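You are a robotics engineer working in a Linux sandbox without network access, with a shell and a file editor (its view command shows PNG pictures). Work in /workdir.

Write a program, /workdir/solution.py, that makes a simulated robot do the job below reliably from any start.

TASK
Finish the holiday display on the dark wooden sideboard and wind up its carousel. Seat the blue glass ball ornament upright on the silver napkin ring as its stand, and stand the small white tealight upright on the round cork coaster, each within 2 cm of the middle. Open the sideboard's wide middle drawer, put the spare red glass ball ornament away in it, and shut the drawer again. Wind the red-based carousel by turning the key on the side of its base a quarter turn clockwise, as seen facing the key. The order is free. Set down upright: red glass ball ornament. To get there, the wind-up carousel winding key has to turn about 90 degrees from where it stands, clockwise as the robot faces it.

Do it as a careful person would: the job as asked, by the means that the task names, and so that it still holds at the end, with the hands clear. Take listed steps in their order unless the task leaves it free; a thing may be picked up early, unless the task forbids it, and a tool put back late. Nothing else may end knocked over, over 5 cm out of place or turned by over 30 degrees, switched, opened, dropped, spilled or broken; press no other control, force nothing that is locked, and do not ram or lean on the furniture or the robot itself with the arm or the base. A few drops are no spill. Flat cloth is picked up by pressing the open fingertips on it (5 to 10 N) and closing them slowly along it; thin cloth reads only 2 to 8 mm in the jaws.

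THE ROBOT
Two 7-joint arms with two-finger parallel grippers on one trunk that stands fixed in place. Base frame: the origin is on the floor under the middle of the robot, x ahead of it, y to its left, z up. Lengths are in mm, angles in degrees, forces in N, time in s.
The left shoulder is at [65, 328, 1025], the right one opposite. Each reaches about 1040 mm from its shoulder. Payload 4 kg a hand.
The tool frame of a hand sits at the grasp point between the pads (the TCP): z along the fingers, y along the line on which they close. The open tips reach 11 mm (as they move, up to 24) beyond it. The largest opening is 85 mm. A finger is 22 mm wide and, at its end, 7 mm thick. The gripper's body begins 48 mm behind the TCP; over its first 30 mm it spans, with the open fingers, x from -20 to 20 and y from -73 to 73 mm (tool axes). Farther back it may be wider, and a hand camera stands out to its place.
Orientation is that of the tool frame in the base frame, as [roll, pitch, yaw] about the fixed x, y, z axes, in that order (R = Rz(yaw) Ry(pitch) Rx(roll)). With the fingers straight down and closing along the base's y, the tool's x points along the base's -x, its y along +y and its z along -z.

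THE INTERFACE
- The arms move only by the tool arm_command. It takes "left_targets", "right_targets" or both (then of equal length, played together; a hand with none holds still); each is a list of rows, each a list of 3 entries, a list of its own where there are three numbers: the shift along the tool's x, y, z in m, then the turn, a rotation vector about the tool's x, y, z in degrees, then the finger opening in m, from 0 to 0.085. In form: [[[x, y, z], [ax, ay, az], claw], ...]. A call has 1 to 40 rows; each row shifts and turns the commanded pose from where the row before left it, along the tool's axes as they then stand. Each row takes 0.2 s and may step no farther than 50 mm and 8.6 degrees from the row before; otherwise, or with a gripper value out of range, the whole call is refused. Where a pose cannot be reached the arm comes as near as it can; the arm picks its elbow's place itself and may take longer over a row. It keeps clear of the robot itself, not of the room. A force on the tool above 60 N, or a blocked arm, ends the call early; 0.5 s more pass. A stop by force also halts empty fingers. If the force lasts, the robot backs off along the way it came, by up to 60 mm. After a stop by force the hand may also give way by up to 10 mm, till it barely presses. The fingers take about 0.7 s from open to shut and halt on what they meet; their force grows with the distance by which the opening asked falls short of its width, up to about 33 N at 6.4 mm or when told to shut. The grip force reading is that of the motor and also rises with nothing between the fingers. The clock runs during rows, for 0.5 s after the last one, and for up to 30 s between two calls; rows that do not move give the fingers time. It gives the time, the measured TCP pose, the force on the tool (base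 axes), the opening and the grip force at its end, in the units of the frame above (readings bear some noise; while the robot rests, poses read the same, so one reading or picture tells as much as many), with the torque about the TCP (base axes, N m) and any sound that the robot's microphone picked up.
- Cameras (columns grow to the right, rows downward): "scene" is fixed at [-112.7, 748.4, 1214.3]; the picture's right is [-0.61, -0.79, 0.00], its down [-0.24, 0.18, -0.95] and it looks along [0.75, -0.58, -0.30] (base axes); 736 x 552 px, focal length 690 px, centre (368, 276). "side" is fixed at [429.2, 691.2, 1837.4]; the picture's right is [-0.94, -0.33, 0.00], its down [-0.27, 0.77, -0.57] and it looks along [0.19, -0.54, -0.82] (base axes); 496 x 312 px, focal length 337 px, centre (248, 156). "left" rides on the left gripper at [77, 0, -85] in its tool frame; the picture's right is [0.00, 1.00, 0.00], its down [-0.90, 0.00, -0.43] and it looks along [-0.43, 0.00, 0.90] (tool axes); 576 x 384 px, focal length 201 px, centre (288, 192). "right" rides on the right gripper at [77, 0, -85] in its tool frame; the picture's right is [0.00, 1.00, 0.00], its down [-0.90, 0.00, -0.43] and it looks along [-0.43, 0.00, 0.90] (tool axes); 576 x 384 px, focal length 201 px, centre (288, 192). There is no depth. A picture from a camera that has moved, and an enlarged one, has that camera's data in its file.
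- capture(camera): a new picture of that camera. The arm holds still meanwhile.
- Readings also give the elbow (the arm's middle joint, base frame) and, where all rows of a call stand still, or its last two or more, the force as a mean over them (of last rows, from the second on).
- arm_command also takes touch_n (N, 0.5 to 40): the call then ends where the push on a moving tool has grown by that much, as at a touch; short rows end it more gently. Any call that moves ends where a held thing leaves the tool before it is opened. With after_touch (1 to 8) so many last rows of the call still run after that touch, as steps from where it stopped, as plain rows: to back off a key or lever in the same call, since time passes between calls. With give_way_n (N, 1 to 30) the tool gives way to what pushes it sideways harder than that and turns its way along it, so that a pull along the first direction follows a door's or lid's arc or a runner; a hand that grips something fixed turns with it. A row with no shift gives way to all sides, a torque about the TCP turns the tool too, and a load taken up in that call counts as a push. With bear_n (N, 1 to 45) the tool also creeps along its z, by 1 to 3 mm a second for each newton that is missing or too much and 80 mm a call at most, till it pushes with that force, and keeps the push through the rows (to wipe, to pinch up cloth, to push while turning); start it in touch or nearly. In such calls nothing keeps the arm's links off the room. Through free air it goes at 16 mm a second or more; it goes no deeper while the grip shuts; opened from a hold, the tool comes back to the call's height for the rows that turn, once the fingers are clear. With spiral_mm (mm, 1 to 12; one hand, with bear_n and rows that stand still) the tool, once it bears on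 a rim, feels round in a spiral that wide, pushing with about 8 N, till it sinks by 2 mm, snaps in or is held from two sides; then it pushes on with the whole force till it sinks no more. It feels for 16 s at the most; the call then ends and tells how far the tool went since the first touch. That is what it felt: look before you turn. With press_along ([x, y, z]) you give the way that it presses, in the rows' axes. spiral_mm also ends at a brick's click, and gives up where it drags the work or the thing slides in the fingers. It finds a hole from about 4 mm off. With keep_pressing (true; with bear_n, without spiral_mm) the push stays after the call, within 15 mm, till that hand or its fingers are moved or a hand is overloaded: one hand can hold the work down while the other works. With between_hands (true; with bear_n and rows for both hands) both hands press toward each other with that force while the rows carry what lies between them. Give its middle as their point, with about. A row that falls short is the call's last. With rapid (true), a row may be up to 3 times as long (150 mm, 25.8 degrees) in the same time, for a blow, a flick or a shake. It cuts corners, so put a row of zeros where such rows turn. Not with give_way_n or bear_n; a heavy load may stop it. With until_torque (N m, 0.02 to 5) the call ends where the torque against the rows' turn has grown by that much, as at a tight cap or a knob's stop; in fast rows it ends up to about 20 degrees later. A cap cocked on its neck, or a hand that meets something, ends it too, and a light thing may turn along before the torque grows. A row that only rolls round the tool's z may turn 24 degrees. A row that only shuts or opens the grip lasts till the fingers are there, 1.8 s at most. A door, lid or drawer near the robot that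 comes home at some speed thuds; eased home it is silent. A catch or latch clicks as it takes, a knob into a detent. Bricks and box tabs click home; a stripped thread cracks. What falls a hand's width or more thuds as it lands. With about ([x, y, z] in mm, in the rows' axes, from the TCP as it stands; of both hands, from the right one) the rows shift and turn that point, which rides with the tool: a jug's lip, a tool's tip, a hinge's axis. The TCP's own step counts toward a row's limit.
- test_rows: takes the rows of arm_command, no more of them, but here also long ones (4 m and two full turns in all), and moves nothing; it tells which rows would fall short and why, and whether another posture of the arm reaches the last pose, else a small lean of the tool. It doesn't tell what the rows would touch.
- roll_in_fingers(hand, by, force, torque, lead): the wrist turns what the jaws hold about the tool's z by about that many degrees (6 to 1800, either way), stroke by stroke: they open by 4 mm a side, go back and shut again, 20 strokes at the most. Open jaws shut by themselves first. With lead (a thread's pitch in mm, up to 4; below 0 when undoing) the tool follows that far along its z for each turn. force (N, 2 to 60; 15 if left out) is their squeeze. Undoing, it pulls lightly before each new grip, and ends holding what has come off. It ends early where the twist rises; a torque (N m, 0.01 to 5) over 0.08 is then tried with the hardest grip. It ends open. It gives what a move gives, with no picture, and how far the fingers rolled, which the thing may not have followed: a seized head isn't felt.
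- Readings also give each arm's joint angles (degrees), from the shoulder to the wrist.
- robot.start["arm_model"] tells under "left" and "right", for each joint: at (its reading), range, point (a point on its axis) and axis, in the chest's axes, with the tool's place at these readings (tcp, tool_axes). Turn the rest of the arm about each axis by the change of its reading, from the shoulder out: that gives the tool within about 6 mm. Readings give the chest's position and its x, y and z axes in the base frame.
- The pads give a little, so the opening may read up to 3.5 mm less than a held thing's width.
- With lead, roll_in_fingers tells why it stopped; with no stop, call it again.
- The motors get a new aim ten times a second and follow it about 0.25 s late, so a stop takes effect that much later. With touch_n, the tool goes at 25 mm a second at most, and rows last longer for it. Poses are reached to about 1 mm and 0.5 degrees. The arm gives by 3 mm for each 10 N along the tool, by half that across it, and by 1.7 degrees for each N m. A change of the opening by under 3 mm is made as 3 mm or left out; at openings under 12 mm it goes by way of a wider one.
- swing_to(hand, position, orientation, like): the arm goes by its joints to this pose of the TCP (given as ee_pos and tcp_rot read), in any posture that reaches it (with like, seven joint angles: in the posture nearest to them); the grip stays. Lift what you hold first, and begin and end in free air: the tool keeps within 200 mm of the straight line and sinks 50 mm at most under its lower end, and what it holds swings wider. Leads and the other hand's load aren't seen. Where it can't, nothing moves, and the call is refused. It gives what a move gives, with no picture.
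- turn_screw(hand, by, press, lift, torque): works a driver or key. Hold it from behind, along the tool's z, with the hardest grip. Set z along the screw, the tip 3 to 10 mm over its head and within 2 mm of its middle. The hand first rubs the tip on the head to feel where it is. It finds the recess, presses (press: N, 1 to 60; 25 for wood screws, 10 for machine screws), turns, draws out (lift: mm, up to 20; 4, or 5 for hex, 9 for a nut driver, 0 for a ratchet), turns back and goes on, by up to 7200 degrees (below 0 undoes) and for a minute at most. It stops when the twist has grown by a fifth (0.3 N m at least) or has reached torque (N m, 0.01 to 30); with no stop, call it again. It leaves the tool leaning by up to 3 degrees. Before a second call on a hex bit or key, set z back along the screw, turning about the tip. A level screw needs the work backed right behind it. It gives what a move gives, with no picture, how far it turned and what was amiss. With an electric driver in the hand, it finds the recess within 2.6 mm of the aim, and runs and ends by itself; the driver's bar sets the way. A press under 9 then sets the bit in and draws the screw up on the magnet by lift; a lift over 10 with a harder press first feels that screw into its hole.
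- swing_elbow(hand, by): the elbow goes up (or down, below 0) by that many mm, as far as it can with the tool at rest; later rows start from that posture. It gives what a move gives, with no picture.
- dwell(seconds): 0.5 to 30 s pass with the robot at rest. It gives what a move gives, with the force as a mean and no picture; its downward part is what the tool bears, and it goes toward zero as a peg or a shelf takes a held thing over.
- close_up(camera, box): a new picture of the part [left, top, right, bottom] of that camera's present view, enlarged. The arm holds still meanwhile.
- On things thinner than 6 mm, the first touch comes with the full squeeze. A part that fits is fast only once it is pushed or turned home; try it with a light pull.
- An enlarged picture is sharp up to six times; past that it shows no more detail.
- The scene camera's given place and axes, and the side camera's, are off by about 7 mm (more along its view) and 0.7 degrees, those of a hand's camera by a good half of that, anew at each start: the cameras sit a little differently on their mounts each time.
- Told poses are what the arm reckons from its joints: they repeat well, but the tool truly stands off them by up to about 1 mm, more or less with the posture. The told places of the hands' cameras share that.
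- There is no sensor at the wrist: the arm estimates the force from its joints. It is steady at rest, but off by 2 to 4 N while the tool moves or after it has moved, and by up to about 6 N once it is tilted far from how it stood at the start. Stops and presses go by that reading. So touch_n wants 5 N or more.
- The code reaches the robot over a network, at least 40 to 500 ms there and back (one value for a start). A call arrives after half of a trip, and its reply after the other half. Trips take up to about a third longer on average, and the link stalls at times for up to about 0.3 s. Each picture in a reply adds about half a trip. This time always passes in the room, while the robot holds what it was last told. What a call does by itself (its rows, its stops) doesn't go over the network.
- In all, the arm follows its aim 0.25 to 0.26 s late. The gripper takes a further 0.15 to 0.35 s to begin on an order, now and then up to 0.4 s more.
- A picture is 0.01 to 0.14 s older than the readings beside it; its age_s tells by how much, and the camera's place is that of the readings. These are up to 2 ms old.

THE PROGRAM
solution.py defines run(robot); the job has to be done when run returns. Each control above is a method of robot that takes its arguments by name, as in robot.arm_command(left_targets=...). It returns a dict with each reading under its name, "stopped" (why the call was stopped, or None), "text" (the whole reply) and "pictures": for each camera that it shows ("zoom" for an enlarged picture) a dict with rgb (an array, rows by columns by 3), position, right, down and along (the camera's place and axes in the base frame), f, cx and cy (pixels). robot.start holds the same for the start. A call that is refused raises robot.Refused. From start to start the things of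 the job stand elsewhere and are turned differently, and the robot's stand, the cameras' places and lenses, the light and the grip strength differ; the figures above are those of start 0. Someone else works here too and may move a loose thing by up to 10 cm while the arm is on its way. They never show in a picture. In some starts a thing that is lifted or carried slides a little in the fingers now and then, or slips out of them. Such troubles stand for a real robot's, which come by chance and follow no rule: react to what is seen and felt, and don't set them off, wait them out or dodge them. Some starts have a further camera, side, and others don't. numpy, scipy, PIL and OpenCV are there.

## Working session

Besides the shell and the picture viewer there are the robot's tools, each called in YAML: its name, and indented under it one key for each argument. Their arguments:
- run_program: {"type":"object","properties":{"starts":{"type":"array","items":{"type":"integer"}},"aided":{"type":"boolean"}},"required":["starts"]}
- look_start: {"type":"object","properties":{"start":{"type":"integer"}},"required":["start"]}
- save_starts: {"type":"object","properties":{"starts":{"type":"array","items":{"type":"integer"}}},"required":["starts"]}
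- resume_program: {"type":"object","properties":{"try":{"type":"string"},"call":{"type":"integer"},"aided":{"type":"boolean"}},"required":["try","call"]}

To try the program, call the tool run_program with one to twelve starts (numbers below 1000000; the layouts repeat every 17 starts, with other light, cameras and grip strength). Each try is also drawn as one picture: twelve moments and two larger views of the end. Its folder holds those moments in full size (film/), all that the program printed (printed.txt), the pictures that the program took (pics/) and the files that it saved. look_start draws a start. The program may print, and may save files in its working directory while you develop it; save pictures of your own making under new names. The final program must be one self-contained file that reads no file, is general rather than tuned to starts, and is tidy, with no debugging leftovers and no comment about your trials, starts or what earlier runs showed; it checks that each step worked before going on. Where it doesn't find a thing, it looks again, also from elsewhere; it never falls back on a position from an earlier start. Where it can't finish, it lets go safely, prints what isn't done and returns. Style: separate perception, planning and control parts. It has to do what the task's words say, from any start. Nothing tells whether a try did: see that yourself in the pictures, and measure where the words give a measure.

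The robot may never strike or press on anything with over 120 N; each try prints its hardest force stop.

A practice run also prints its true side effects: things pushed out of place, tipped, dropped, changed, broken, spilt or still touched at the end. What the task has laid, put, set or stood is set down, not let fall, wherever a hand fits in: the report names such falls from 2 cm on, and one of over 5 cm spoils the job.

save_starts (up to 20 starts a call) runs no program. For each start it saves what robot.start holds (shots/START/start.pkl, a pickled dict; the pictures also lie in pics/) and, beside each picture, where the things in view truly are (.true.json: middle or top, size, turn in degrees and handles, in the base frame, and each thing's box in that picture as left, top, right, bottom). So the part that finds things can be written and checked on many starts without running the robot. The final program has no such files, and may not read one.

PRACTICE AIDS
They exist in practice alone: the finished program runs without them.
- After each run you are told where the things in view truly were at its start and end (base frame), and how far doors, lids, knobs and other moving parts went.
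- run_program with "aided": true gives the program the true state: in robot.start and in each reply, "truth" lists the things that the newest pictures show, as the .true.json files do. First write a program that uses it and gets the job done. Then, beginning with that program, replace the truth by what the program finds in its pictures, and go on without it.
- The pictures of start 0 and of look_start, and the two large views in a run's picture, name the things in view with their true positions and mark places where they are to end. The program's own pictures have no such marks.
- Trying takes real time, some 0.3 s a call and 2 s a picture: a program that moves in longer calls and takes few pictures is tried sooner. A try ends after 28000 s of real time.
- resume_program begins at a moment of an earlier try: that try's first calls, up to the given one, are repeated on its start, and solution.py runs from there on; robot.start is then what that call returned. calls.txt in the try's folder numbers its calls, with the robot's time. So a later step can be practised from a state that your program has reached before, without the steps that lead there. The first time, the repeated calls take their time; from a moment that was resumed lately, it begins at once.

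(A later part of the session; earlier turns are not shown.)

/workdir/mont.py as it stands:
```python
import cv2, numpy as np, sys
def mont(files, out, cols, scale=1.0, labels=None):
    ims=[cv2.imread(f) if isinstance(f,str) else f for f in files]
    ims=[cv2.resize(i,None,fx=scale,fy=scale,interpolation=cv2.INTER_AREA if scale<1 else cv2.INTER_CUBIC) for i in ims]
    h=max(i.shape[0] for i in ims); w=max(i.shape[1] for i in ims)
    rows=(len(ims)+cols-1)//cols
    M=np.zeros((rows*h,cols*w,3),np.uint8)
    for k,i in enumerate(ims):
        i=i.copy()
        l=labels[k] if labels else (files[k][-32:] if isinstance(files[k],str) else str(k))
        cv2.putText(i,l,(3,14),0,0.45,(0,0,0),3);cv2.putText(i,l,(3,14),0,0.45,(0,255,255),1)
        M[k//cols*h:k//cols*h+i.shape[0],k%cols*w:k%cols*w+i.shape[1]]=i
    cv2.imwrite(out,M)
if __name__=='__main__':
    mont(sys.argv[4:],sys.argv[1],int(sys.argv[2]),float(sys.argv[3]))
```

```bash
cd /workdir && cat src/20_model.py src/24_plan.py
```

```text
# ======================================================================================
# Planning
# ======================================================================================

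WIDE_OPEN = 85.0
EYE = np.array([77.0, 0.0, -85.0])
PAD_HALF_WIDTH, PAD_THICKNESS = 11.0, 6.5


def hand_axes(yaw, pitch, roll=0.0):
    """Axes of a hand that leans `pitch` from straight down toward `yaw`, its camera on top."""
    return turn(UP, yaw) @ turn([0, 1, 0], 180 - pitch) @ turn(UP, 180 + roll)


def fingertip(gap):
    """How far the tips reach beyond the TCP."""
    return np.interp(gap, [0, 22, 60, 85], [24, 23.4, 19, 11.25])


def hand_spheres(gap):
    """A hand as spheres (x, y, z, radius) in its tool frame."""
    half, tip = gap / 2, fingertip(gap)
    finger = [(x, half + 3.3, tip - 3.5, 4) for x in (-7.5, 0, 7.5)]
    finger += [(x, half + 6, tip - back, 7) for x in (-4.5, 4.5) for back in (13, 23, 33)]
    finger += [(0, half + 14, tip - 45, 14), (0, half / 2 + 34, -48, 17), (0, 53, -68, 20),
               (0, 20, -68, 22), (0, 48, -92, 22), (55, 25, -150, 25)]
    body = [(-38, 0, -100, 22), (81, 0, -100, 22), (52, 0, -112, 20), (0, 0, -120, 42),
            (0, 0, -160, 48), (0, 0, -210, 55), (0, 0, -260, 55), (0, 0, -310, 60)]
    return np.concatenate([finger, np.array(finger) * [1, -1, 1, 1], body])


def spheres_at(poses, spheres):
    return np.concatenate([np.c_[pose.apply(spheres[:, :3]), spheres[:, 3]] for pose in poses])


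def way_through(poses, shift=25.0, angle=8.0):
    return poses[:1] + [step for a, b in itertools.pairwise(poses) for step in a.steps_to(b, shift, angle)]


class Limb:
    """Kinematics of one arm."""

    def __init__(self, start, side):
        model = start["arm_model"][side]
        chest = Pose(np.array(start["chest position"]), np.array(start["chest axes"]).T)
        self.limits = np.array(model["range"], float)
        self.tool = Pose(chest.apply(model["tcp"]), chest.R @ np.array(model["tool_axes"]).T)
        self.points, self.axes = chest.apply(model["point"]), unit(model["axis"]) @ chest.R.T
        self.tool, self.points, self.axes = self.forward(-np.array(model["at"]))
        self.shoulder = at_height(self.points[0], self.points[1, 2])
        self.upper, self.fore, self.hand = np.diff([*self.points[1::2, 2], self.tool.p[2]])

    def forward(self, joints):
        """The tool's pose, and a point on and the direction of each joint's axis."""
        moved, points, axes = Pose(np.zeros(3), np.eye(3)), [], []
        for point, axis, angle in zip(self.points, self.axes, joints):
            points.append(moved.apply(point))
            axes.append(moved.R @ axis)
            R = moved.R @ turn(axis, angle)
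            moved = Pose(points[-1] - R @ point, R)
        return Pose(moved.apply(self.tool.p), moved.R @ self.tool.R), np.array(points), np.array(axes)

    def stretch(self, poses):
        """From 0, where the wrist is at an easy distance in all poses, to 1, where it is out of reach."""
        distances = [np.linalg.norm(pose.backed(self.hand).p - self.shoulder) for pose in poses]
        full = self.upper + self.fore
        return max(ramp(max(distances), full - 90, full - 12), ramp(min(distances), 330, 262))

    def margin(self, postures):
        return np.minimum(postures - self.limits[:, 0], self.limits[:, 1] - postures).min()

    def postures(self, pose, swivel):
        """Joint angles that reach a pose with the elbow swung `swivel` from its highest place."""
        def both_ways(R):
            a, b, c = Rotation.from_matrix(R).as_euler("ZYZ", degrees=True)
            return (a, b, c), (a + 180, -b, c + 180)

        to_wrist = pose.backed(self.hand).p - self.shoulder
        distance, along = np.linalg.norm(to_wrist), unit(to_wrist)
        foot = (self.upper ** 2 - self.fore ** 2 + distance ** 2) / (2 * distance)
        if abs(foot) >= self.upper:
            return []
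        outward = turn(along, swivel) @ unit(UP - along * along[2])
        to_elbow = foot * along + np.sqrt(self.upper ** 2 - foot ** 2) * outward
        upper, fore = unit(to_elbow), unit(to_wrist - to_elbow)
        hinge = unit(np.cross(upper, fore))
        upper_axes, fore_axes = (np.column_stack([np.cross(hinge, z), hinge, z]) for z in (upper, fore))
        found = [(np.r_[first, angle_between(upper, fore), last] * np.sign(self.axes.sum(axis=1)) + 180) % 360 - 180
                 for first in both_ways(upper_axes) for last in both_ways(fore_axes.T @ pose.R @ self.tool.R.T)]
        return [joints for joints in found if self.margin(joints) > 3 and abs(joints[2]) <= 90]

    def follow(self, joints, poses):
        """The postures along a way, when the joints move as little as they can."""
        postures = []
        for pose in poses:
            for _ in range(2):
                tool, points, axes = self.forward(joints)
                error = np.r_[(pose.p - tool.p) / 1000, tool.R @ np.radians(tool.rotation_to(pose))]
                jacobian = np.vstack([np.cross(axes, tool.p - points).T / 1000, axes.T])
                step = jacobian.T @ np.linalg.solve(jacobian @ jacobian.T + 1e-5 * np.eye(6), error)
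                joints = joints + np.degrees(step)
            postures.append(joints)
        return np.array(postures)

    def link_spheres(self, joints):
        tool, _, axes = self.forward(joints)
        wrist = tool.backed(self.hand).p
        elbow = self.shoulder + self.upper * axes[2] * np.sign(self.axes[2, 2])
        centres = np.concatenate([np.linspace(self.shoulder, elbow, 6)[3:], np.linspace(elbow, wrist, 6)[1:]])
        return np.c_[centres, np.full(len(centres), 60.0)]

    def spheres(self, joints, gap):
        return np.concatenate([self.link_spheres(joints), spheres_at([self.forward(joints)[0]], hand_spheres(gap))])


class Obstacles:
    """Everything that an arm has to keep clear of."""
    # The robot's own platform, mast and two arm bases
    ROBOT = np.array([[(-300, -472, 0), (160, 472, 740)], [(-90, -30, 0), (-15, 30, 1900)],
                      [(15, 285, 0), (105, 375, 1025)], [(15, -375, 0), (105, -285, 1025)]], float)

    def __init__(self, scene, without=(), other_arm=None):
        self.board, self.other_arm = scene.board, other_arm
        self.boxes = np.array(self._furniture(scene), float)
        self.cylinders = [(*place[:2], place[2] - kind.level + kind.height, kind.radius)
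                          for kind, place in scene.places.items() if kind not in without]
        if scene.carousel is not None:
            self.cylinders.append((*scene.carousel[:2], TOP + CAROUSEL_HEIGHT, CAROUSEL_RADIUS))
            if Key not in without:
                self.cylinders.append((*Key(scene.carousel, scene.board.yaw, 0).point(100)[:2], TOP + 48, 32))
        self.clutter = KDTree(np.zeros((0, 3)) if scene.clutter is None else scene.clutter)

    @staticmethod
    def _furniture(scene):
        face, inner = FRONT - scene.opening, DRAWER_HALF_WIDTH
        boxes = [[(0, -HALF_LENGTH, TOP - 25), (900, HALF_LENGTH, TOP)],
                 [(FRONT, -HALF_LENGTH, 0), (900, HALF_LENGTH, TOP)],
                 [(FREE_DEPTH, -2000, 0), (900, 2000, 2500)],
                 [(face, -inner - 32, 670), (face + DRAWER_WALL, inner + 32, DRAWER_RIM)],
                 [(face, -inner, 670), (FRONT, inner, DRAWER_FLOOR)],
                 [(face, inner, 670), (FRONT, inner + DRAWER_WALL, DRAWER_RIM)],
                 [(face, -inner - DRAWER_WALL, 670), (FRONT, -inner, DRAWER_RIM)],
                 [(face - FRONT - 3, -32, PULL[2] - 4), (face, 32, PULL[2] + 14)]]
        if scene.clutter is None:
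            boxes.append([(50, -HALF_LENGTH, 0), (900, HALF_LENGTH, TOP + CAROUSEL_HEIGHT)])
        return boxes

    @staticmethod
    def _from_boxes(points, boxes):
        beyond = np.maximum(boxes[:, 0] - points[:, None], points[:, None] - boxes[:, 1])
        return np.linalg.norm(np.maximum(beyond, 0), axis=2).min(axis=1)

    def clearance(self, spheres, pads_may_touch=False):
        """The least gap between some spheres and any obstacle."""
        centres, radii = spheres[:, :3], spheres[:, 3]
        gaps = [self._from_boxes(self.board.local(centres), self.boxes),
                self._from_boxes(centres, self.ROBOT) + 15,
                self.clutter.query(centres, distance_upper_bound=130)[0] - 12]
        if pads_may_touch:
            gaps[0][radii < 8] = np.inf
        if self.other_arm is not None:
            gaps.append((cdist(centres, self.other_arm[:, :3]) - self.other_arm[:, 3]).min(axis=1))
        for x, y, top, radius in self.cylinders:
            gaps.append(np.hypot(np.maximum(flat_distance(centres, (x, y, 0)) - radius, 0),
                                 np.maximum(centres[:, 2] - top, 0)))
        return (np.min(gaps, axis=0) - radii).min()


HOVER, PULL_STANDOFF = 80.0, 35.0
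PULL_GAP, KEY_GAP = 22.0, 50.0
REST = {"left": Pose(np.array([400.0, 460.0, 1250.0]), hand_axes(0, 30)),
        "right": Pose(np.array([400.0, -380.0, 1250.0]), hand_axes(0, 30))}


@dataclass
class Plan:
    """Poses for one hand to go through in straight lines, and the arm's posture at the first."""
    side: str
    gap: float
    poses: list
    cost: float
    posture: np.ndarray = None


def open_gap(kind):
    return 2 * kind.radius + 17


def load_spheres(kind):
    """A hand together with the thing that it holds."""
    return np.vstack([hand_spheres(2 * kind.radius), [0, 0, 0 if kind.ball else 12, kind.radius]])


def grasp_pose(kind, place, R):
    """A ball is held at its middle, a low thing with the pads' lowest corners just off the ground."""
    if kind.ball:
        return Pose(place - 1.5 * UP, R)
    tip = fingertip(2 * kind.radius)
    lowest = tip * R[2, 2] - PAD_HALF_WIDTH * abs(R[2, 0])
    return Pose(at_height(place - R @ [-3, 0, tip - 6], place[2] - kind.level + 2.5 - lowest), R)


def key_pose(key, R, angle, back=False):
    """The hand with a corner of its right pad behind the knob at an angle, or with its left pad
    ahead of it. The pad lies on top of the knob at first and slips round to its side."""
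    radius, arm = 12.4, np.radians(angle)
    around = np.radians(np.interp(angle, [15, 75], [0, 90]))
    right = KEY_ARM * np.cos(arm) + radius * np.sin(around) - np.interp(angle, [0, 15], [4, 0])
    up = -KEY_ARM * np.sin(arm) + radius * np.cos(around) - np.interp(angle, [70, 85], [0, 3])
    if back:
        right += KEY_GAP - 2 * radius
    return Pose(key.point(114, right, up) - R @ [-PAD_HALF_WIDTH, KEY_GAP / 2, fingertip(KEY_GAP)], R)


def way_off_pull(grip, board, opening):
    """From the drawer's pull back, and up into free air."""
    ready = grip.backed(PULL_STANDOFF)
    return [ready, ready.shifted(board.axes @ [min(opening - 100, 0), 0, 140])]


def cramped(clearance):
    """Cost of working this close to an obstacle."""
    return np.inf if clearance < 0 else 12 * ramp(clearance, 28, 0) ** 2


class Planner:
    def __init__(self, scene, arms):
        self.scene, self.arms = scene, arms

    def _obstacles(self, side, scene=None):
        other = next(arm for arm in self.arms.values() if arm.side != side)
        resting = other.limb.postures(REST[other.side], 0)[0]
        return Obstacles(scene or self.scene, other_arm=other.limb.spheres(resting, WIDE_OPEN))

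    def _drafts(self, gap, poses, cost):
        for side, arm in self.arms.items():
            stretch = arm.limb.stretch(poses)
            if stretch < 1 and cost < np.inf:
                yield Plan(side, gap, poses, cost + 3 * stretch ** 2 + 1.0 * arm.resting)

    def _strain(self, arm, joints, way, obstacles):
        """Cost of following a way from a posture: joints near their ends, a straight wrist, a long swing."""
        postures = arm.limb.follow(joints, way)
        margin = arm.limb.margin(postures)
        links = np.concatenate([arm.limb.link_spheres(posture) for posture in postures[::2]])
        if margin < 2 or obstacles.clearance(links) < 20:
            return np.inf
        straight = ramp(np.abs(postures[:, 5]).min(), 24, 4) if len(way) > 1 else 0
        return 3 * ramp(margin, 14, 2) ** 2 + 3 * straight ** 2 + np.abs(joints - arm.joints).max() / 200

    def _complete(self, drafts, count=5, scene=None):
        """The best few of some drafts, each with the posture that suits it best."""
        obstacles = {side: self._obstacles(side, scene) for side in self.arms}
        plans = []
        for plan in itertools.islice(drafts, 40):
            arm, way = self.arms[plan.side], way_through(plan.poses, 60, 14)
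            options = [(self._strain(arm, joints, way, obstacles[plan.side]) + (swivel / 55) ** 2, joints)
                       for swivel in span(45, 22.5) for joints in arm.limb.postures(way[0], swivel)]
            strain, plan.posture = min(options, key=lambda option: option[0], default=(np.inf, None))
            plan.cost += strain
            if strain < np.inf:
                plans.append(plan)
            if len(plans) == count:
                break
        return by_cost(plans)

    def rest(self, side):
        return self._complete([Plan(side, WIDE_OPEN, [REST[side]], 0.0)])

    def views(self, target, radius, yaw, slope, distance):
        """Plans to see the surroundings of a target from about a distance, along a yaw and down a slope."""
        wanted = hand_axes(yaw, 90 - slope)[:, 2]
        spare = max(24 - np.degrees(np.arctan(radius / distance)), 0)
        drafts = []
        for aside, pitch in itertools.product(span(75, 15), range(12, 73, 6)):
            R = hand_axes(yaw + aside, pitch)
            for below, farther in itertools.product({6 - spare, 6, 6 + spare}, (1.0, 1.25, 1.6)):
                sightline = R @ turn([0, -1, 0], below)[:, 2]
                cost = (angle_between(sightline, wanted) / 14) ** 2 + (aside / 45) ** 2 + 4 * (farther - 1)
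                drafts += self._drafts(WIDE_OPEN, [Pose(target - farther * distance * sightline - R @ EYE, R)], cost)
        obstacles, hand = Obstacles(self.scene), hand_spheres(WIDE_OPEN)
        return self._complete(draft for draft in by_cost(drafts)
                              if obstacles.clearance(spheres_at(draft.poses, hand)) > 35)

    def pulls(self, opening):
        """Plans to pinch the drawer's pull from above and below, and to slide the drawer."""
        board = self.scene.board
        bar = board.base(PULL - [self.scene.opening, 0, 0])
        travel = (self.scene.opening - opening) * board.axes[:, 0]
        obstacles, hand = Obstacles(self.scene), hand_spheres(PULL_GAP)
        drafts = []
        for dip, slant, roll in itertools.product((10, 15, 20, 25), span(50, 10), (-90, 90)):
            dipped = board.axes @ turn([0, 1, 0], dip)
            R = dipped @ hand_axes(slant, 90, roll)
            overhang = (PULL_GAP / 2 + PAD_THICKNESS) * np.sin(np.radians(dip))
            bite = (FRONT - 1.5 - overhang) / dipped[:, 0].dot(board.axes[:, 0])
            corner = PAD_HALF_WIDTH * abs(np.sin(np.radians(slant)))
            grip = Pose(bar + (bite - corner) * dipped[:, 0], R).backed(fingertip(0))
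            slid = grip.shifted(travel)
            poses = way_off_pull(grip, board, self.scene.opening)[::-1] + [grip, slid] + way_off_pull(slid, board, opening)
            room = obstacles.clearance(spheres_at([grip], hand), pads_may_touch=True)
            drafts += self._drafts(PULL_GAP, poses, cramped(room + 10) + ((dip - 14) / 10) ** 2 + (slant / 45) ** 2)
        return self._complete(by_cost(drafts), count=8, scene=replace(self.scene, opening=0.0))

    def key_pushes(self, key, goal):
        """Plans to come down on the knob and to push it round to an angle."""
        obstacles, hand = Obstacles(self.scene, without=(Key,)), hand_spheres(KEY_GAP)
        drafts = []
        for pitch in range(33, 61, 3):
            first, last = (key_pose(key, hand_axes(key.yaw, pitch), angle) for angle in (key.angle, goal))
            room = obstacles.clearance(spheres_at([first, last], hand), pads_may_touch=True)
            drafts += self._drafts(KEY_GAP, [first.backed(70), first, last],
                                   cramped(room) / 4 + ((pitch - 50) / 15) ** 2)
        return self._complete(by_cost(drafts))

    def transfers(self, kind, goals, stand=None):
        """Plans to pick a thing up from above and to set it down at one of some places."""
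        hand = hand_spheres(open_gap(kind))
        at_pick, at_put = (Obstacles(self.scene, without) for without in ([kind], [kind, stand]))

        def ends(places, pitch, obstacles):
            drafts = []
            for place, aside in itertools.product(places, span(100, 10)):
                pose = grasp_pose(kind, place, hand_axes(self.scene.board.yaw + aside, pitch))
                above = pose.at_height(max(pose.p[2], TOP) + HOVER)
                room = obstacles.clearance(spheres_at(way_through([pose, above], 50), hand), pads_may_touch=True)
                drafts += self._drafts(open_gap(kind), [above, pose, above], cramped(room) + (aside / 90) ** 2)
            return by_cost(drafts)

        drafts = []
        for pitch in range(25, 61, 5):
            picks, puts = ends([self.scene.places[kind]], pitch, at_pick), ends(goals, pitch, at_put)
            for side in self.arms:
                best = [[end for end in options if end.side == side][:12] for options in (picks, puts)]
                pairs = [Plan(side, pick.gap, pick.poses + put.poses,
                              pick.cost + put.cost + ((pitch - 42) / 18) ** 2 + effort(pick.poses[0], put.poses[0]))
                         for pick, put in itertools.product(*best)]
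                drafts += by_cost(pairs)[:3]
        return self._complete(by_cost(drafts), count=8)

    def carry(self, kind, start, end):
        """The lowest way, up and across, that takes a held thing clear of everything to above a pose."""
        obstacles, load = Obstacles(self.scene, without=(kind,)), load_spheres(kind)
        lowest = max(start.p[2], end.p[2])
        ways = [[start.at_height(z), end.at_height(z)] for z in np.arange(lowest, max(lowest, TOP) + 150, 6)]
        rooms = np.array([obstacles.clearance(spheres_at(way_through(way, 15), load)) for way in ways])
        return ways[np.argmax(np.minimum(rooms, 10))]

    def peek(self, arm, kind, stand, over):
        """A pose near `over` from which the camera sees a stand past the thing in the hand."""
        obstacles, load = Obstacles(self.scene, without=(kind,)), load_spheres(kind)
        rim = self.scene.places[stand] + circle(stand.radius + 4, UP, 16)[:, 0]

        def cost(pose):
            rays, centres = unit(pose.inverse(rim) - EYE), load[:, :3] - EYE
            hidden = (np.linalg.norm(np.cross(rays[:, None], centres), axis=2) < load[:, 3]) & (rays @ centres.T > 30)
            return (30 * hidden.any(axis=1).mean() + 20 * ramp(self.scene.board.local(pose.p)[0], 45, 15)
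                    + 20 * ramp(obstacles.clearance(spheres_at([pose], load)), 10, -5)
                    + 30 * arm.limb.stretch([pose]) ** 8
                    + (flat_distance(arm.pose.p, pose.p) + 2 * flat_distance(pose.p, over.p)) / 100)

        return min((over.shifted(offset) for radius in (60, 80, 100, 125)
                    for offset in circle(radius, UP, 24)[:, 0]), key=cost)

    def route(self, arm, goal):
        """Postures through which an arm can swing to a posture, that one included."""
        limb, start, obstacles = arm.limb, arm.joints, self._obstacles(arm.side)

        def nearest(pose, joints):
            found = [posture for swivel in span(45, 15) for posture in limb.postures(pose, swivel)]
            return sorted(found, key=lambda posture: np.linalg.norm(posture - joints))[:1]

        def above(joints):
            pose = limb.forward(joints)[0]
            return [nearest(pose.at_height(z).shifted(-back * self.scene.board.axes[:, 0]), joints)
                    for z, back in ((pose.p[2] + 80, 0), (TOP + 170, 0), (TOP + 300, 0), (TOP + 300, 80))
                    if z > pose.p[2]]

        def clear(postures):
            rooms = [obstacles.clearance(limb.spheres(posture, arm.gap)) for posture in postures]
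            track = np.array([limb.forward(posture)[0].p for posture in postures])
            astray = cdist(track, np.linspace(track[0], track[-1], 20)).min(axis=1).max()
            from_ends = cdist(track, track[[0, -1]])
            wanted = np.minimum((from_ends / 5 + [rooms[0] - 3, rooms[-1] - 3]).min(axis=1), 35)
            return (rooms >= wanted).all() and astray < 185 and track[:, 2].min() > track[[0, -1], 2].min() - 42

        @functools.cache
        def leg(first, second, splits=1):
            """One swing or, where that bulges too far, two shorter ones."""
            if clear(np.linspace(first, second, 4 + int(np.abs(np.subtract(first, second)).max() / 4))):
                return [np.array(second)]
            middle = np.mean([first, second], axis=0)
            a, b, halfway = (limb.forward(posture)[0] for posture in (first, second, middle))
            for between in [middle] + nearest(Pose((a.p + b.p) / 2, halfway.R), middle) if splits else ():
                halves = leg(first, tuple(between), splits - 1), leg(tuple(between), second, splits - 1)
                if all(halves):
                    return halves[0] + halves[1]
            return []

        options = [[start] + first + middle + last + [goal] for first in [[]] + above(start)
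                   for middle in ([], nearest(REST[arm.side], np.zeros(7))) for last in [[]] + above(goal)]
        for stops in sorted(options, key=lambda stops: sum(25 + np.abs(np.diff(stops, axis=0)).max(axis=1))):
            pairs = list(itertools.pairwise(map(tuple, stops)))
            if all(leg(*pair) for pair in pairs):
                return [posture for pair in pairs for posture in leg(*pair)]
        raise Failed(f"there is no clear way for the {arm.side} arm")


def by_cost(plans):
    return sorted(plans, key=lambda plan: plan.cost)


def effort(start, end):
    return np.linalg.norm(end.p - start.p) / 400 + (np.linalg.norm(start.rotation_to(end)) / 80) ** 2
```

```bash
cd /workdir && cat src/30_control.py src/40_job.py
```

```text
# ======================================================================================
# Control
# ======================================================================================

class Arm:
    """One arm with its fingers and its camera."""
    MOST_ROWS = 40

    def __init__(self, robot, side):
        self.robot, self.side, self.reading = robot, side, robot.start
        self.limb = Limb(robot.start, side)
        self.gap, self.resting = WIDE_OPEN, False
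        self.mount_error = np.zeros(6)
        self._camera = View(robot.start["pictures"][side])
        self._camera.position, self._camera.axes = (self.pose.inverse(self._camera.position),
                                                    self.pose.R.T @ self._camera.axes)

    def _read(self, name):
        return np.array(self.reading[f"{self.side}_{name}"], float)

    @property
    def pose(self):
        return Pose(self._read("ee_pos"), Rotation.from_euler("xyz", self._read("tcp_rot"), degrees=True).as_matrix())

    @property
    def joints(self):
        return self._read("joint angles")

    @property
    def squeeze(self):
        return float(self._read("finger_force"))

    @property
    def holds(self):
        return self.squeeze > 3 and self._read("finger_gap") > self.gap + 1.2

    def _call(self, control, **arguments):
        try:
            self.reading = {**self.reading, **getattr(self.robot, control)(**arguments)}
        except self.robot.Refused as refusal:
            raise Failed(f"{control} was refused: {refusal}") from refusal
        return self.reading

    def _rows(self, poses, shift, angle):
        return [[(a.inverse(b.p) / 1000).tolist(), a.rotation_to(b).tolist(), self.gap / 1000]
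                for a, b in itertools.pairwise(way_through([self.pose] + poses, shift, angle))]

    def _play(self, rows, **options):
        """Run rows; False if they were stopped."""
        for first in range(0, len(rows), self.MOST_ROWS):
            targets = {f"{self.side}_targets": rows[first:first + self.MOST_ROWS]}
            if self._call("arm_command", **targets, **options)["stopped"]:
                return False
        return True

    def can_follow(self, poses):
        rows = self._rows(poses, 100, 30)[:self.MOST_ROWS]
        return not rows or "fall short" not in self.robot.test_rows(**{f"{self.side}_targets": rows})["text"]

    def feel(self, poses, shift, **options):
        """Go through poses as far as the options allow; True if nothing ended the move early."""
        return self._play(self._rows(poses, shift, 5.0), **options)

    def move(self, poses, shift=16.0, **options):
        if not self.feel(poses, shift, **options):
            raise Failed(f"the {self.side} hand was {self.reading['stopped']}")
        if np.linalg.norm(self.pose.p - poses[-1].p) > 6:
            raise Failed(f"the {self.side} hand fell short of its aim")

    def grip(self, gap):
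        if gap != self.gap:
            self.gap = gap
            self._play([[[0, 0, 0], [0, 0, 0], gap / 1000]])

    def swing(self, posture, pose=None):
        pose = pose or self.limb.forward(posture)[0]
        self.resting = False
        self._call("swing_to", hand=self.side, position=pose.p.tolist(), like=posture.tolist(),
                   orientation=Rotation.from_matrix(pose.R).as_euler("xyz", degrees=True).tolist())
        if self.reading["stopped"]:
            raise Failed(f"the {self.side} arm's swing ended early: {self.reading['stopped']}")

    def calibrate(self):
        """Find how the camera sits on its mount, from the look of the open fingers."""
        picture = self._call("close_up", camera=self.side, box=[153, 180, 423, 360])["pictures"]["zoom"]
        error, match = find_mount_error(View(picture), self.pose, float(self._read("finger_gap")))
        if match > 0.5:
            self.mount_error = error

    def faces(self, target):
        """Whether a point is in the camera's view."""
        return bool(self._camera.sees(self.pose.inverse(target)))

    def look(self, target=None, radius=None):
        """A view from the hand's camera: all of it, or the surroundings of a target enlarged."""
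        if target is None:
            view = View(self._call("capture", camera=self.side)["pictures"][self.side])
        else:
            point, size = self.pose.inverse(target) - self.mount_error[:3], np.array(self._camera.rgb.shape[1::-1])
            half = size * min(radius * self._camera.scale(point) / size[1], 0.5)
            middle = np.clip(self._camera.project(point), half, size - half)
            box = np.r_[middle - half, middle + half].tolist()
            view = View(self._call("close_up", camera=self.side, box=box)["pictures"]["zoom"])
        R = self.pose.R
        view.position += R @ self.mount_error[:3]
        view.axes = R @ turn(self.mount_error[3:], 1) @ R.T @ view.axes
        view.hide_behind(spheres_at([self.pose], hand_spheres(self.gap)))
        return view


# ======================================================================================
# The job
# ======================================================================================

SURE = 0.42                  # least score of a sighting in a close-up
DRAWER_TRAVEL = 240.0
QUARTER_TURN = 90.0
OFF_MIDDLE, OFF_UPRIGHT = 10.0, 10.0
SEAT = {RING: 26.0, COASTER: 6.0}        # height of a thing's foot on each stand
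# Where to look over the top: how far left of the robot, and turned by how much
LOOKOUTS = ((190, 0), (0, -25), (380, 25), (190, 45), (190, -45), (-200, 0), (620, 0))


class Worker:
    """Moves the arms about, looks for things and handles them."""

    def __init__(self, robot):
        self.robot = robot
        self.arms = {side: Arm(robot, side) for side in ("left", "right")}
        self.scene = Scene(self._find_sideboard())
        self.planner = Planner(self.scene, self.arms)

    # ---- getting about

    def _travel(self, plan):
        arm = self.arms[plan.side]
        if np.linalg.norm(arm.pose.p - plan.poses[0].p) > 2 or np.abs(arm.joints - plan.posture).max() > 10:
            for posture in self.planner.route(arm, plan.posture)[:-1]:
                arm.swing(posture)
            arm.swing(plan.posture, plan.poses[0])
        arm.grip(plan.gap)

    def rest(self, but=None):
        for side, arm in self.arms.items():
            if side != but and not arm.resting:
                self._travel(self.planner.rest(side)[0])
                arm.resting = True
                if not arm.mount_error.any():
                    arm.calibrate()

    def begin(self, plans):
        """Bring an arm to the start of the first of some plans that it can follow."""
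        trouble = Failed("no hand can get there")
        for plan in plans:
            self.rest(but=plan.side)
            try:
                self._travel(plan)
            except Failed as failure:
                trouble = failure
                continue
            if self.arms[plan.side].can_follow(plan.poses[1:]):
                return self.arms[plan.side], plan.poses
        raise trouble

    def face(self, target, radius, aside, slope, distance):
        return self.begin(self.planner.views(target, radius, self.scene.board.yaw + aside, slope, distance))[0]

    # ---- looking

    def _find_sideboard(self):
        views = [View(self.robot.start["pictures"][name]) for name in ("scene", "left", "right")]
        board, score = find_sideboard(views)
        for arm in self.arms.values():
            if score < 1.0:
                arm.move([Pose(arm.pose.p + 40 * UP, turn([0, -1, 0], 20) @ arm.pose.R)])
                views += [arm.look(), View(self.robot.capture(camera="scene")["pictures"]["scene"])]
                board, score = find_sideboard(views)
        if score < 1.0:
            raise Failed("the sideboard was not found")
        return board

    def recognise(self, arm, kind, near, reach=10.0):
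        """Check in a close-up that a thing is near a place, and note where exactly it is."""
        if not arm.faces(near):
            return False
        view = arm.look(near, 1.5 * kind.radius + 25)
        seen = sight(view, kind, near, reach)
        if seen.score < SURE:
            return False
        self.scene.places[kind] = seen.place
        self.scene.axes[kind] = find_cap(view, seen.place) if kind.ball else UP
        return True

    def _lookouts(self):
        board = self.scene.board
        for left, aside in LOOKOUTS:
            y = np.clip(board.local(np.zeros(3))[1] + left, -450, 450)
            try:
                yield self.face(board.base([190, y, TOP]), 200, aside, 60, 420), y
            except Failed:
                continue

    def _top_grid(self, y, step, level):
        return self.scene.board.base(lattice(np.arange(10, 350, step), y + span(380, step), [TOP + level])[:, :, 0])

    def survey(self, kinds, needed):
        """Bring the places of things on the top up to date; look on until the needed ones are seen."""
        missing = list(kinds)
        for arm, y in self._lookouts():
            places = self.scene.places
            missing = [kind for kind in missing if not (kind in places and self.recognise(arm, kind, places[kind]))]
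            tiles = [arm.look(self.scene.board.base([160, y + side, TOP]), 165) for side in (-140, 140) if missing]
            for kind in list(missing):
                found = [seen for tile in tiles for seen in search(tile, kind, self._top_grid(y, 2, kind.level), 2)]
                found.sort(key=lambda seen: -seen.score)
                if any(self.recognise(arm, kind, seen.place) for seen in found[:3]):
                    missing.remove(kind)
            if not set(missing) & set(needed):
                return
        raise Failed("not found: " + ", ".join(kind.name for kind in missing if kind in needed))

    def map_top(self):
        """Find the carousel, and all else that is in the way on the top."""
        arm, y = next(self._lookouts())
        first = arm.look()
        arm.move([arm.pose.shifted(self.scene.board.axes @ [-25, 40, 0])])
        second = arm.look()
        self.scene.carousel = self._spot_carousel(arm, first, y)
        self.scene.clutter = find_clutter(self.scene, first, second)

    def _spot_carousel(self, arm, view, y):
        rough = sight_carousel(view, self._top_grid(y, 5, 0).reshape(-1, 3), 5)
        near = rough.place + lattice(span(30, 1.5), span(30, 1.5), [0]).reshape(-1, 3)
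        seen = sight_carousel(arm.look(rough.place, 130), near, 1.5)
        return seen.place if seen.score > 0.3 else None

    def find_key(self):
        for arm, y in self._lookouts() if self.scene.carousel is None else ():
            self.scene.carousel = self._spot_carousel(arm, arm.look(), y)
            if self.scene.carousel is not None:
                break
        if self.scene.carousel is None:
            raise Failed("the carousel was not found")
        guess = Key(self.scene.carousel, self.scene.board.yaw, 0)
        for aside in (0, -35, 35):
            view = self.face(guess.point(95), 55, aside, 45, 200).look(guess.point(95), 55)
            key, match = fit_key(view, guess, 22, np.arange(-135, 225, 4))
            if match > 0.35:
                self.scene.carousel = key.carousel
                return key
        raise Failed("the carousel's key was not found")

    def find_pull(self, reach):
        target = self.scene.board.base(PULL + [10 - self.scene.opening, 0, 5])
        for aside in (0, -35, 35):
            view = self.face(target, 60, aside, 38, 210).look(target, 45 + reach)
            seen = find_pull(view, self.scene.board, self.scene.opening, reach)
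            if seen.score > SURE:
                return seen.place
        raise Failed("the drawer's pull was not found")

    def measure_opening(self):
        self.scene.opening = -self.scene.board.local(self.find_pull(20))[0]
        return self.scene.opening

    def look_into_drawer(self):
        target = self.scene.board.base([-0.45 * self.scene.opening, 0, DRAWER_FLOOR])
        arm = self.face(target, 90, 0, 85, 400)
        return arm, arm.look(target, 210)

    # ---- handling

    def slide_drawer(self, opening):
        arm, (_, ready, grip, *_) = self.begin(self.planner.pulls(opening))
        inward = self.scene.board.axes[:, 0]
        arm.move([ready], 22.0)
        try:
            arm.feel([grip], 3.0, touch_n=6)
            arm.grip(0.0)
            if not arm.holds:
                raise Failed("the fingers missed the drawer's pull")
            shut_at = arm.pose.p + self.scene.opening * inward
            for aim, shift, force in ((opening, 5.0, 30),) if opening else ((12, 5.0, 30), (-4, 1.2, 12)):
                arm.feel([arm.pose.shifted((self.scene.opening - aim) * inward)], shift, touch_n=force, give_way_n=10)
                self.scene.opening = (shut_at - arm.pose.p) @ inward
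        finally:
            arm.grip(PULL_GAP)
            arm.move(way_off_pull(arm.pose, self.scene.board, self.scene.opening), 18.0)

    def push_key(self, key, goal):
        """Push the knob most of the way round, then look and push by turns. Gives its angle."""
        arm, (_, first, _) = self.begin(self.planner.key_pushes(key, goal))
        pushed = goal - 14
        way = [key_pose(key, first.R, angle) for angle in np.linspace(min(key.angle, pushed) - 18, pushed, 20)]
        arm.move([way[0].shifted(30 * UP)])
        try:
            arm.move(way, 4.0, touch_n=20)
            for _ in range(4):
                seen, match = fit_key(arm.look(key.point(95), 55), key, 4, goal + span(60, 3))
                if match < 0.25:
                    raise Failed("the key's knob is not where it was pushed")
                if abs(goal - seen.angle) < 3 or 0 < seen.angle - goal < 7:
                    break
                pushed += goal - seen.angle
                back = seen.angle > goal
                arm.move([key_pose(key, first.R, goal if back else min(pushed, goal + 25), back)], 1.5, touch_n=20)
        finally:
            between = key_pose(key, first.R, goal).shifted(12 * first.R[:, 1]).at_height(arm.pose.p[2])
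            arm.move([between, between.shifted(45 * UP), between.shifted(45 * UP).backed(40)], 10.0)

    def pick_up(self, arm, kind, R):
        planned = self.scene.places[kind]
        if not self.recognise(arm, kind, planned):
            raise Failed(f"the {kind.name} is no longer where it was seen")
        above, grasp = arm.pose, grasp_pose(kind, self.scene.places[kind], R)
        try:
            arm.move([grasp.shifted((kind.height - 10) * UP).shifted(10 * UP)])
            arm.move([grasp], 5.0, touch_n=8)
            arm.grip(2 * kind.radius - 4)
            if arm.squeeze < 7:
                arm.grip(arm.gap - 3)
            if not arm.holds:
                raise Failed(f"the fingers closed without the {kind.name}")
        except Failed:
            self.let_go(arm, kind, above.p[2])
            raise

    def carry(self, arm, kind, end):
        arm.move(self.planner.carry(kind, arm.pose, end), 14.0)
        if not arm.holds:
            raise Failed(f"the {kind.name} has left the fingers")

    def set_down(self, arm, kind, goal, R):
        """Lower a held thing upright onto a place, until it is felt to stand."""
        pose = grasp_pose(kind, goal, R)
        self.carry(arm, kind, pose.shifted(16 * UP))
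        arm.move([pose.shifted(16 * UP)], 14.0)
        if not arm.holds or not self.recognise(arm, kind, goal + 16 * UP, 14.0):
            raise Failed(f"the {kind.name} is not seen in the fingers")
        held, axis = arm.pose.inverse(self.scene.places[kind]), self.scene.axes[kind]
        if axis is not None and angle_between(axis, UP) > 4:
            R = turn(unit(np.cross(axis, UP)), min(angle_between(axis, UP), 20)) @ R
        pose = Pose(goal - R @ held, R)
        arm.move([pose.shifted(14 * UP)])
        for _ in range(3):
            before = arm.pose.p[2]
            touched = not arm.feel([pose.shifted(-7 * UP)], 1.4, touch_n=5)
            if not touched or arm.pose.p[2] < pose.p[2] + 2 or before - arm.pose.p[2] < 1.5:
                break
        self.scene.places[kind] = goal

    def let_go(self, arm, kind, height):
        arm.grip(open_gap(kind))
        arm.move([arm.pose.at_height(max(height, arm.pose.p[2] + 30))])

    def transfer(self, kind, goals, stand=None):
        """Move a thing to one of some places. If that fails on the way, put it back."""
        arm, (above, pick, _, over, put, _) = self.begin(self.planner.transfers(kind, goals, stand))
        goal = min(goals, key=lambda place: flat_distance(place, put.p))
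        self.pick_up(arm, kind, pick.R)
        origin = self.scene.places[kind]
        try:
            if stand:
                self.carry(arm, kind, self.planner.peek(arm, kind, stand, put.shifted(16 * UP)))
                if not self.recognise(arm, stand, self.scene.places[stand]):
                    raise Failed(f"the {stand.name} is no longer where it was seen")
                goal = at_height(self.scene.places[stand], goal[2])
            self.set_down(arm, kind, goal, put.R)
        except Failed:
            if arm.holds:
                self.set_down(arm, kind, origin, pick.R)
            raise
        finally:
            self.let_go(arm, kind, max(above.p[2], over.p[2]))
        if not self.stands_at(arm, kind, goal):
            raise Failed(f"the {kind.name} does not stand upright where it was set down")

    def stands_at(self, arm, kind, place):
        if not self.recognise(arm, kind, place, 14.0) or self.scene.axes[kind] is None:
            return False
        return (flat_distance(self.scene.places[kind], place) < OFF_MIDDLE
                and angle_between(self.scene.axes[kind], UP) < OFF_UPRIGHT)


class Job:
    """The steps of the task. Each one checks its own result and may be tried again."""

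    def __init__(self, robot):
        self.worker = Worker(robot)
        self.scene = self.worker.scene
        self.key_goal = None
        self.on_top = list(KINDS)

    def get_bearings(self):
        self.worker.rest()
        self.worker.survey(KINDS, KINDS)
        self.worker.map_top()
        self.scene.board.origin = at_height(self.worker.find_pull(30), 0)

    def wind_carousel(self):
        key = self.worker.find_key()
        if self.key_goal is None:
            self.key_goal = key.angle + QUARTER_TURN
        if not 60 < self.key_goal < 135:
            raise Failed("the key stands where a finger cannot push it round")
        self.worker.push_key(key, self.key_goal)
        short = self.key_goal - self.worker.find_key().angle
        if abs(short) > 10:
            raise Failed(f"the key is {abs(short):.0f} degrees off its quarter turn")

    def stow_red(self):
        if self.scene.opening < DRAWER_TRAVEL - 30:
            self.worker.slide_drawer(DRAWER_TRAVEL)
            if self.worker.measure_opening() < DRAWER_TRAVEL - 30:
                raise Failed("the drawer did not open far enough")
        _, view = self.worker.look_into_drawer()
        spots = find_bare_floor(view, self.scene.board, self.scene.opening)
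        self.worker.survey(self.on_top, [RED])
        middle = (FRONT + DRAWER_WALL - self.scene.opening) / 2
        ranks = np.abs(self.scene.board.local(spots)[:, 0] - middle) + flat_distance(spots, self.scene.places[RED]) / 8
        self.worker.transfer(RED, list(spots[np.argsort(ranks)[:6]] + RED.level * UP))
        self.on_top.remove(RED)
        del self.scene.places[RED]

    def shut_drawer(self):
        if self.scene.opening > 4:
            self.worker.slide_drawer(0)
        if self.worker.measure_opening() > 4:
            raise Failed(f"the drawer stands {self.scene.opening:.0f} mm open")

    def stand_on(self, kind, stand):
        self.worker.survey(self.on_top, [kind, stand])
        self.worker.transfer(kind, [at_height(self.scene.places[stand], TOP + SEAT[stand] + kind.level)], stand)
        self.on_top.remove(stand)

    def do(self):
        steps = {"wind the carousel": self.wind_carousel,
                 "put the red ornament into the drawer": self.stow_red,
                 "shut the drawer": self.shut_drawer,
                 "stand the tealight on the coaster": lambda: self.stand_on(TEALIGHT, COASTER),
                 "seat the blue ornament on the ring": lambda: self.stand_on(BLUE, RING)}
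        self.get_bearings()
        for name, step in steps.items():
            for _ in range(2):
                try:
                    step()
                    print("Done:", name)
                    break
                except Failed as failure:
                    print(f"Trying to {name}: {failure}")
        self.worker.survey(self.on_top, [])
        self.worker.rest()


def run(robot):
    Job(robot).do()
```

```bash
cd /workdir && cat dev/shim.py dev/build.sh dev/ld.py; ls runs
```

```text
# ---------------- development shim
import json as _json, traceback as _tb, pickle as _pk
np.set_printoptions(precision=1,suppress=True,linewidth=200)
_N={RED:'red glass ornament',BLUE:'blue glass ornament',TEALIGHT:'tealight',RING:'sterling napkin ring',COASTER:'coaster'}
_S=dict(T={},views=[],t=0)
import builtins as _b
_L=[]
def print(*a):
    t=' '.join(map(str,a)); _L.append(t)
    if not t.startswith(' '): _b.print(t)
def _truth(r):
    t=r.get('truth')
    if t is not None and r.get('pictures'):
        if isinstance(t,dict): t=t['things']
        _S['T']={x['name']:x for x in t}
def _wrap(owner,name,after):
    f=getattr(owner,name) if not isinstance(owner,dict) else owner[name]
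    def g(*a,**k):
        r=f(*a,**k); after(r,*a,**k); return r
    if isinstance(owner,dict): owner[name]=g
    else: setattr(owner,name,g)
def _call(r,arm,control,**k):
    _S['t']=r['time']
    if control in('capture','close_up'): _truth(r); return
    o={x:y for x,y in k.items() if x in('touch_n','give_way_n')}
    extra=f" dq {np.abs(arm.joints-k['like']).max():.0f}" if control=='swing_to' else f" rows {len(k[arm.side+'_targets'])} {o or ''}"
    snd={x:y for x,y in r.items() if 'sound' in x and y}
    print(f"  {r['time']:.0f} {arm.side[0]} {control[:5]}{extra} p{arm.pose.p} q{arm.joints.round().astype(int)} F{arm._read('wrist_force')} g{arm._read('finger_gap')}/{arm.squeeze}",(r['stopped'] or '')[:110],snd or '')
    for x in snd: arm.reading[x]=None
_wrap(Arm,'_call',_call)
def _look(v,arm,*a):
    _S['views'].append(dict(t=_S['t'],side=arm.side,position=v.position,axes=v.axes,f=v.f,centre=v.centre,pose=(arm.pose.p,arm.pose.R),gap=arm.gap,args=a,truth=_S['T'],by=[f.name for f in _tb.extract_stack()[-7:-2]]))
_wrap(Arm,'look',_look)
def _sight(r,view,kind,near,reach,*a):
    if _tb.extract_stack()[-3].name in('search','<listcomp>'): return
    t=_S['T'].get(_N[kind]); print(f"   #{len(_S['views'])} sight {kind.name} {r.place} s{r.score:.2f}", f"err{(r.place-t['centre'])[:2]} tilt {t['tilt']} foot {t['foot_top_z'][0]}" if t else '')
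_wrap(globals(),'sight',_sight)
_wrap(globals(),'find_cap',lambda r,*a:print('     cap',None if r is None else f'{angle_between(r,UP):.0f}'))
def _tk():
    t=_S['T'].get('wind-up carousel winding key'); return (t['pivot'],t['now']) if t else ''
_wrap(globals(),'fit_key',lambda r,*a:print(f"   #{len(_S['views'])} key {r[0].point(70)} a{r[0].angle:.1f} s{r[1]:.2f}",_tk()))
def _tp():
    t=_S['T'].get('lowboy middle drawer'); return (t['handles'],t['now']) if t else ''
_wrap(globals(),'find_pull',lambda r,*a:print(f"   #{len(_S['views'])} pull {r.place} s{r.score:.2f}",_tp()))
_wrap(globals(),'sight_carousel',lambda r,*a:print(f"   carousel {r.place} s{r.score:.2f}"))
_wrap(globals(),'find_mount_error',lambda r,*a:print(f"   mount {r[0]} s{r[1]:.2f}"))
_wrap(globals(),'find_sideboard',lambda r,*a:print(f"   board {r[0].origin} {r[0].yaw} s{r[1]:.2f}"))
_wrap(globals(),'find_bare_floor',lambda r,*a:print(f"   #{len(_S['views'])} bare {len(r)}"))
_wrap(globals(),'find_clutter',lambda r,*a:(_S.update(clutter=r),print(f"   clutter {len(r)}")))
for _n in('pulls','key_pushes','transfers'):
    _wrap(Planner,_n,lambda r,*a,_n=_n,**k:print(' PLAN',_n,[(p.side[0],round(float(p.cost),1)) for p in r[:4]],*([r[0].poses[0].R[:,2]*100,r[0].poses[-1].R[:,2]*100] if r else [])))
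_wrap(Arm,'can_follow',lambda r,*a:r or print('  CANNOT FOLLOW'))
_run=run
def run(robot):
    try: _run(robot)
    except Exception: print(_tb.format_exc())
    finally:
        with open('log.pkl','wb') as f: _pk.dump(_S,f)
        with open('log.txt','w') as f: f.write('\n'.join(_L)+'\n')
#!/bin/bash
cd /workdir
python3 - "$@" <<'P'
import glob,sys
s='\n\n\n'.join(open(f).read().strip('\n') for f in sorted(glob.glob('src/*.py')))+'\n'
for f in sys.argv[1:]: s+=open(f).read()
open('solution.py','w').write(s); compile(s,'s','exec'); print(s.count('\n'),'lines')
P
import glob, json, pickle, sys, time, os
sys.path.insert(0,'/workdir')
exec(''.join(open(f).read() for f in sorted(glob.glob('/workdir/src/*.py'))))
from mont import mont
np.set_printoptions(precision=1,suppress=True,linewidth=170)
def shot(i):
    s=pickle.load(open(f'shots/{i}/start.pkl','rb')); T={}
    for j in (i%17,i):
      for f in glob.glob(f'shots/{j}/pics/*.true.json'):
        for t in json.load(open(f))['things']: T[t['name']]=t
    return s,T
def true_board(T):
    d=T['lowboy middle drawer']; return Sideboard(at_height(d['handles'][0],0),np.degrees(np.arctan2(-d['axis'][1],-d['axis'][0])))
SHOTS=sorted(int(os.path.basename(d)) for d in glob.glob('shots/*'))
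def pic(f):
    f=f.replace('.png','');c=json.load(open(f+'.json')); c['rgb']=cv2.imread(f+'.png')[:,:,::-1].copy(); return c
def dataset():
    for d in sorted(glob.glob('runs/006_*'),key=lambda d:int(d.split('start')[1])):
        J=json.load(open(d+'/log.json')); fs=sorted(glob.glob(d+'/pics/*.png')); fs=[f for f in fs if '/000_' not in f]
        for e,f in zip(J['log'],fs): e['file']=f
        yield int(d.split('start')[1]),J['seen'],J['log']
def draw(view,outl,im=None,col=(0,255,0)):
    if im is None: im=view.rgb[:,:,::-1].copy()
    for p in view.project(outl[:,0] if outl.ndim==3 else outl):
        if np.abs(p).max()<5000: cv2.circle(im,tuple(((p-.5)*16).round().astype(int).tolist()),12,col,-1,cv2.LINE_AA,4)
    return im
def calibrated():
    for i,S,L in dataset():
        for e in L:
            v=View(pic(e['file'])); P=Pose(*map(np.array,e['pose']))
            if e['tag']=='fingers': x,sc=find_mount_error(v,P,e['gap'])
            v.position+=P.R@x[:3]; v.axes=P.R@turn(x[3:],1)@P.R.T@v.axes; e['view']=v; e['P']=P
            if 'wide' in e['tag']: v.hidden[222:]=1
        yield i,S,L
NAMES={RED:'red glass ornament',BLUE:'blue glass ornament',TEALIGHT:'tealight',RING:'sterling napkin ring',COASTER:'coaster'}
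002_start0
003_start0
004_start0
006_start10
006_start11
006_start13
006_start2
006_start3
006_start4
006_start5
006_start8
006_start9
007_start0
007_start9
008_start0
008_start8
008_start9
```

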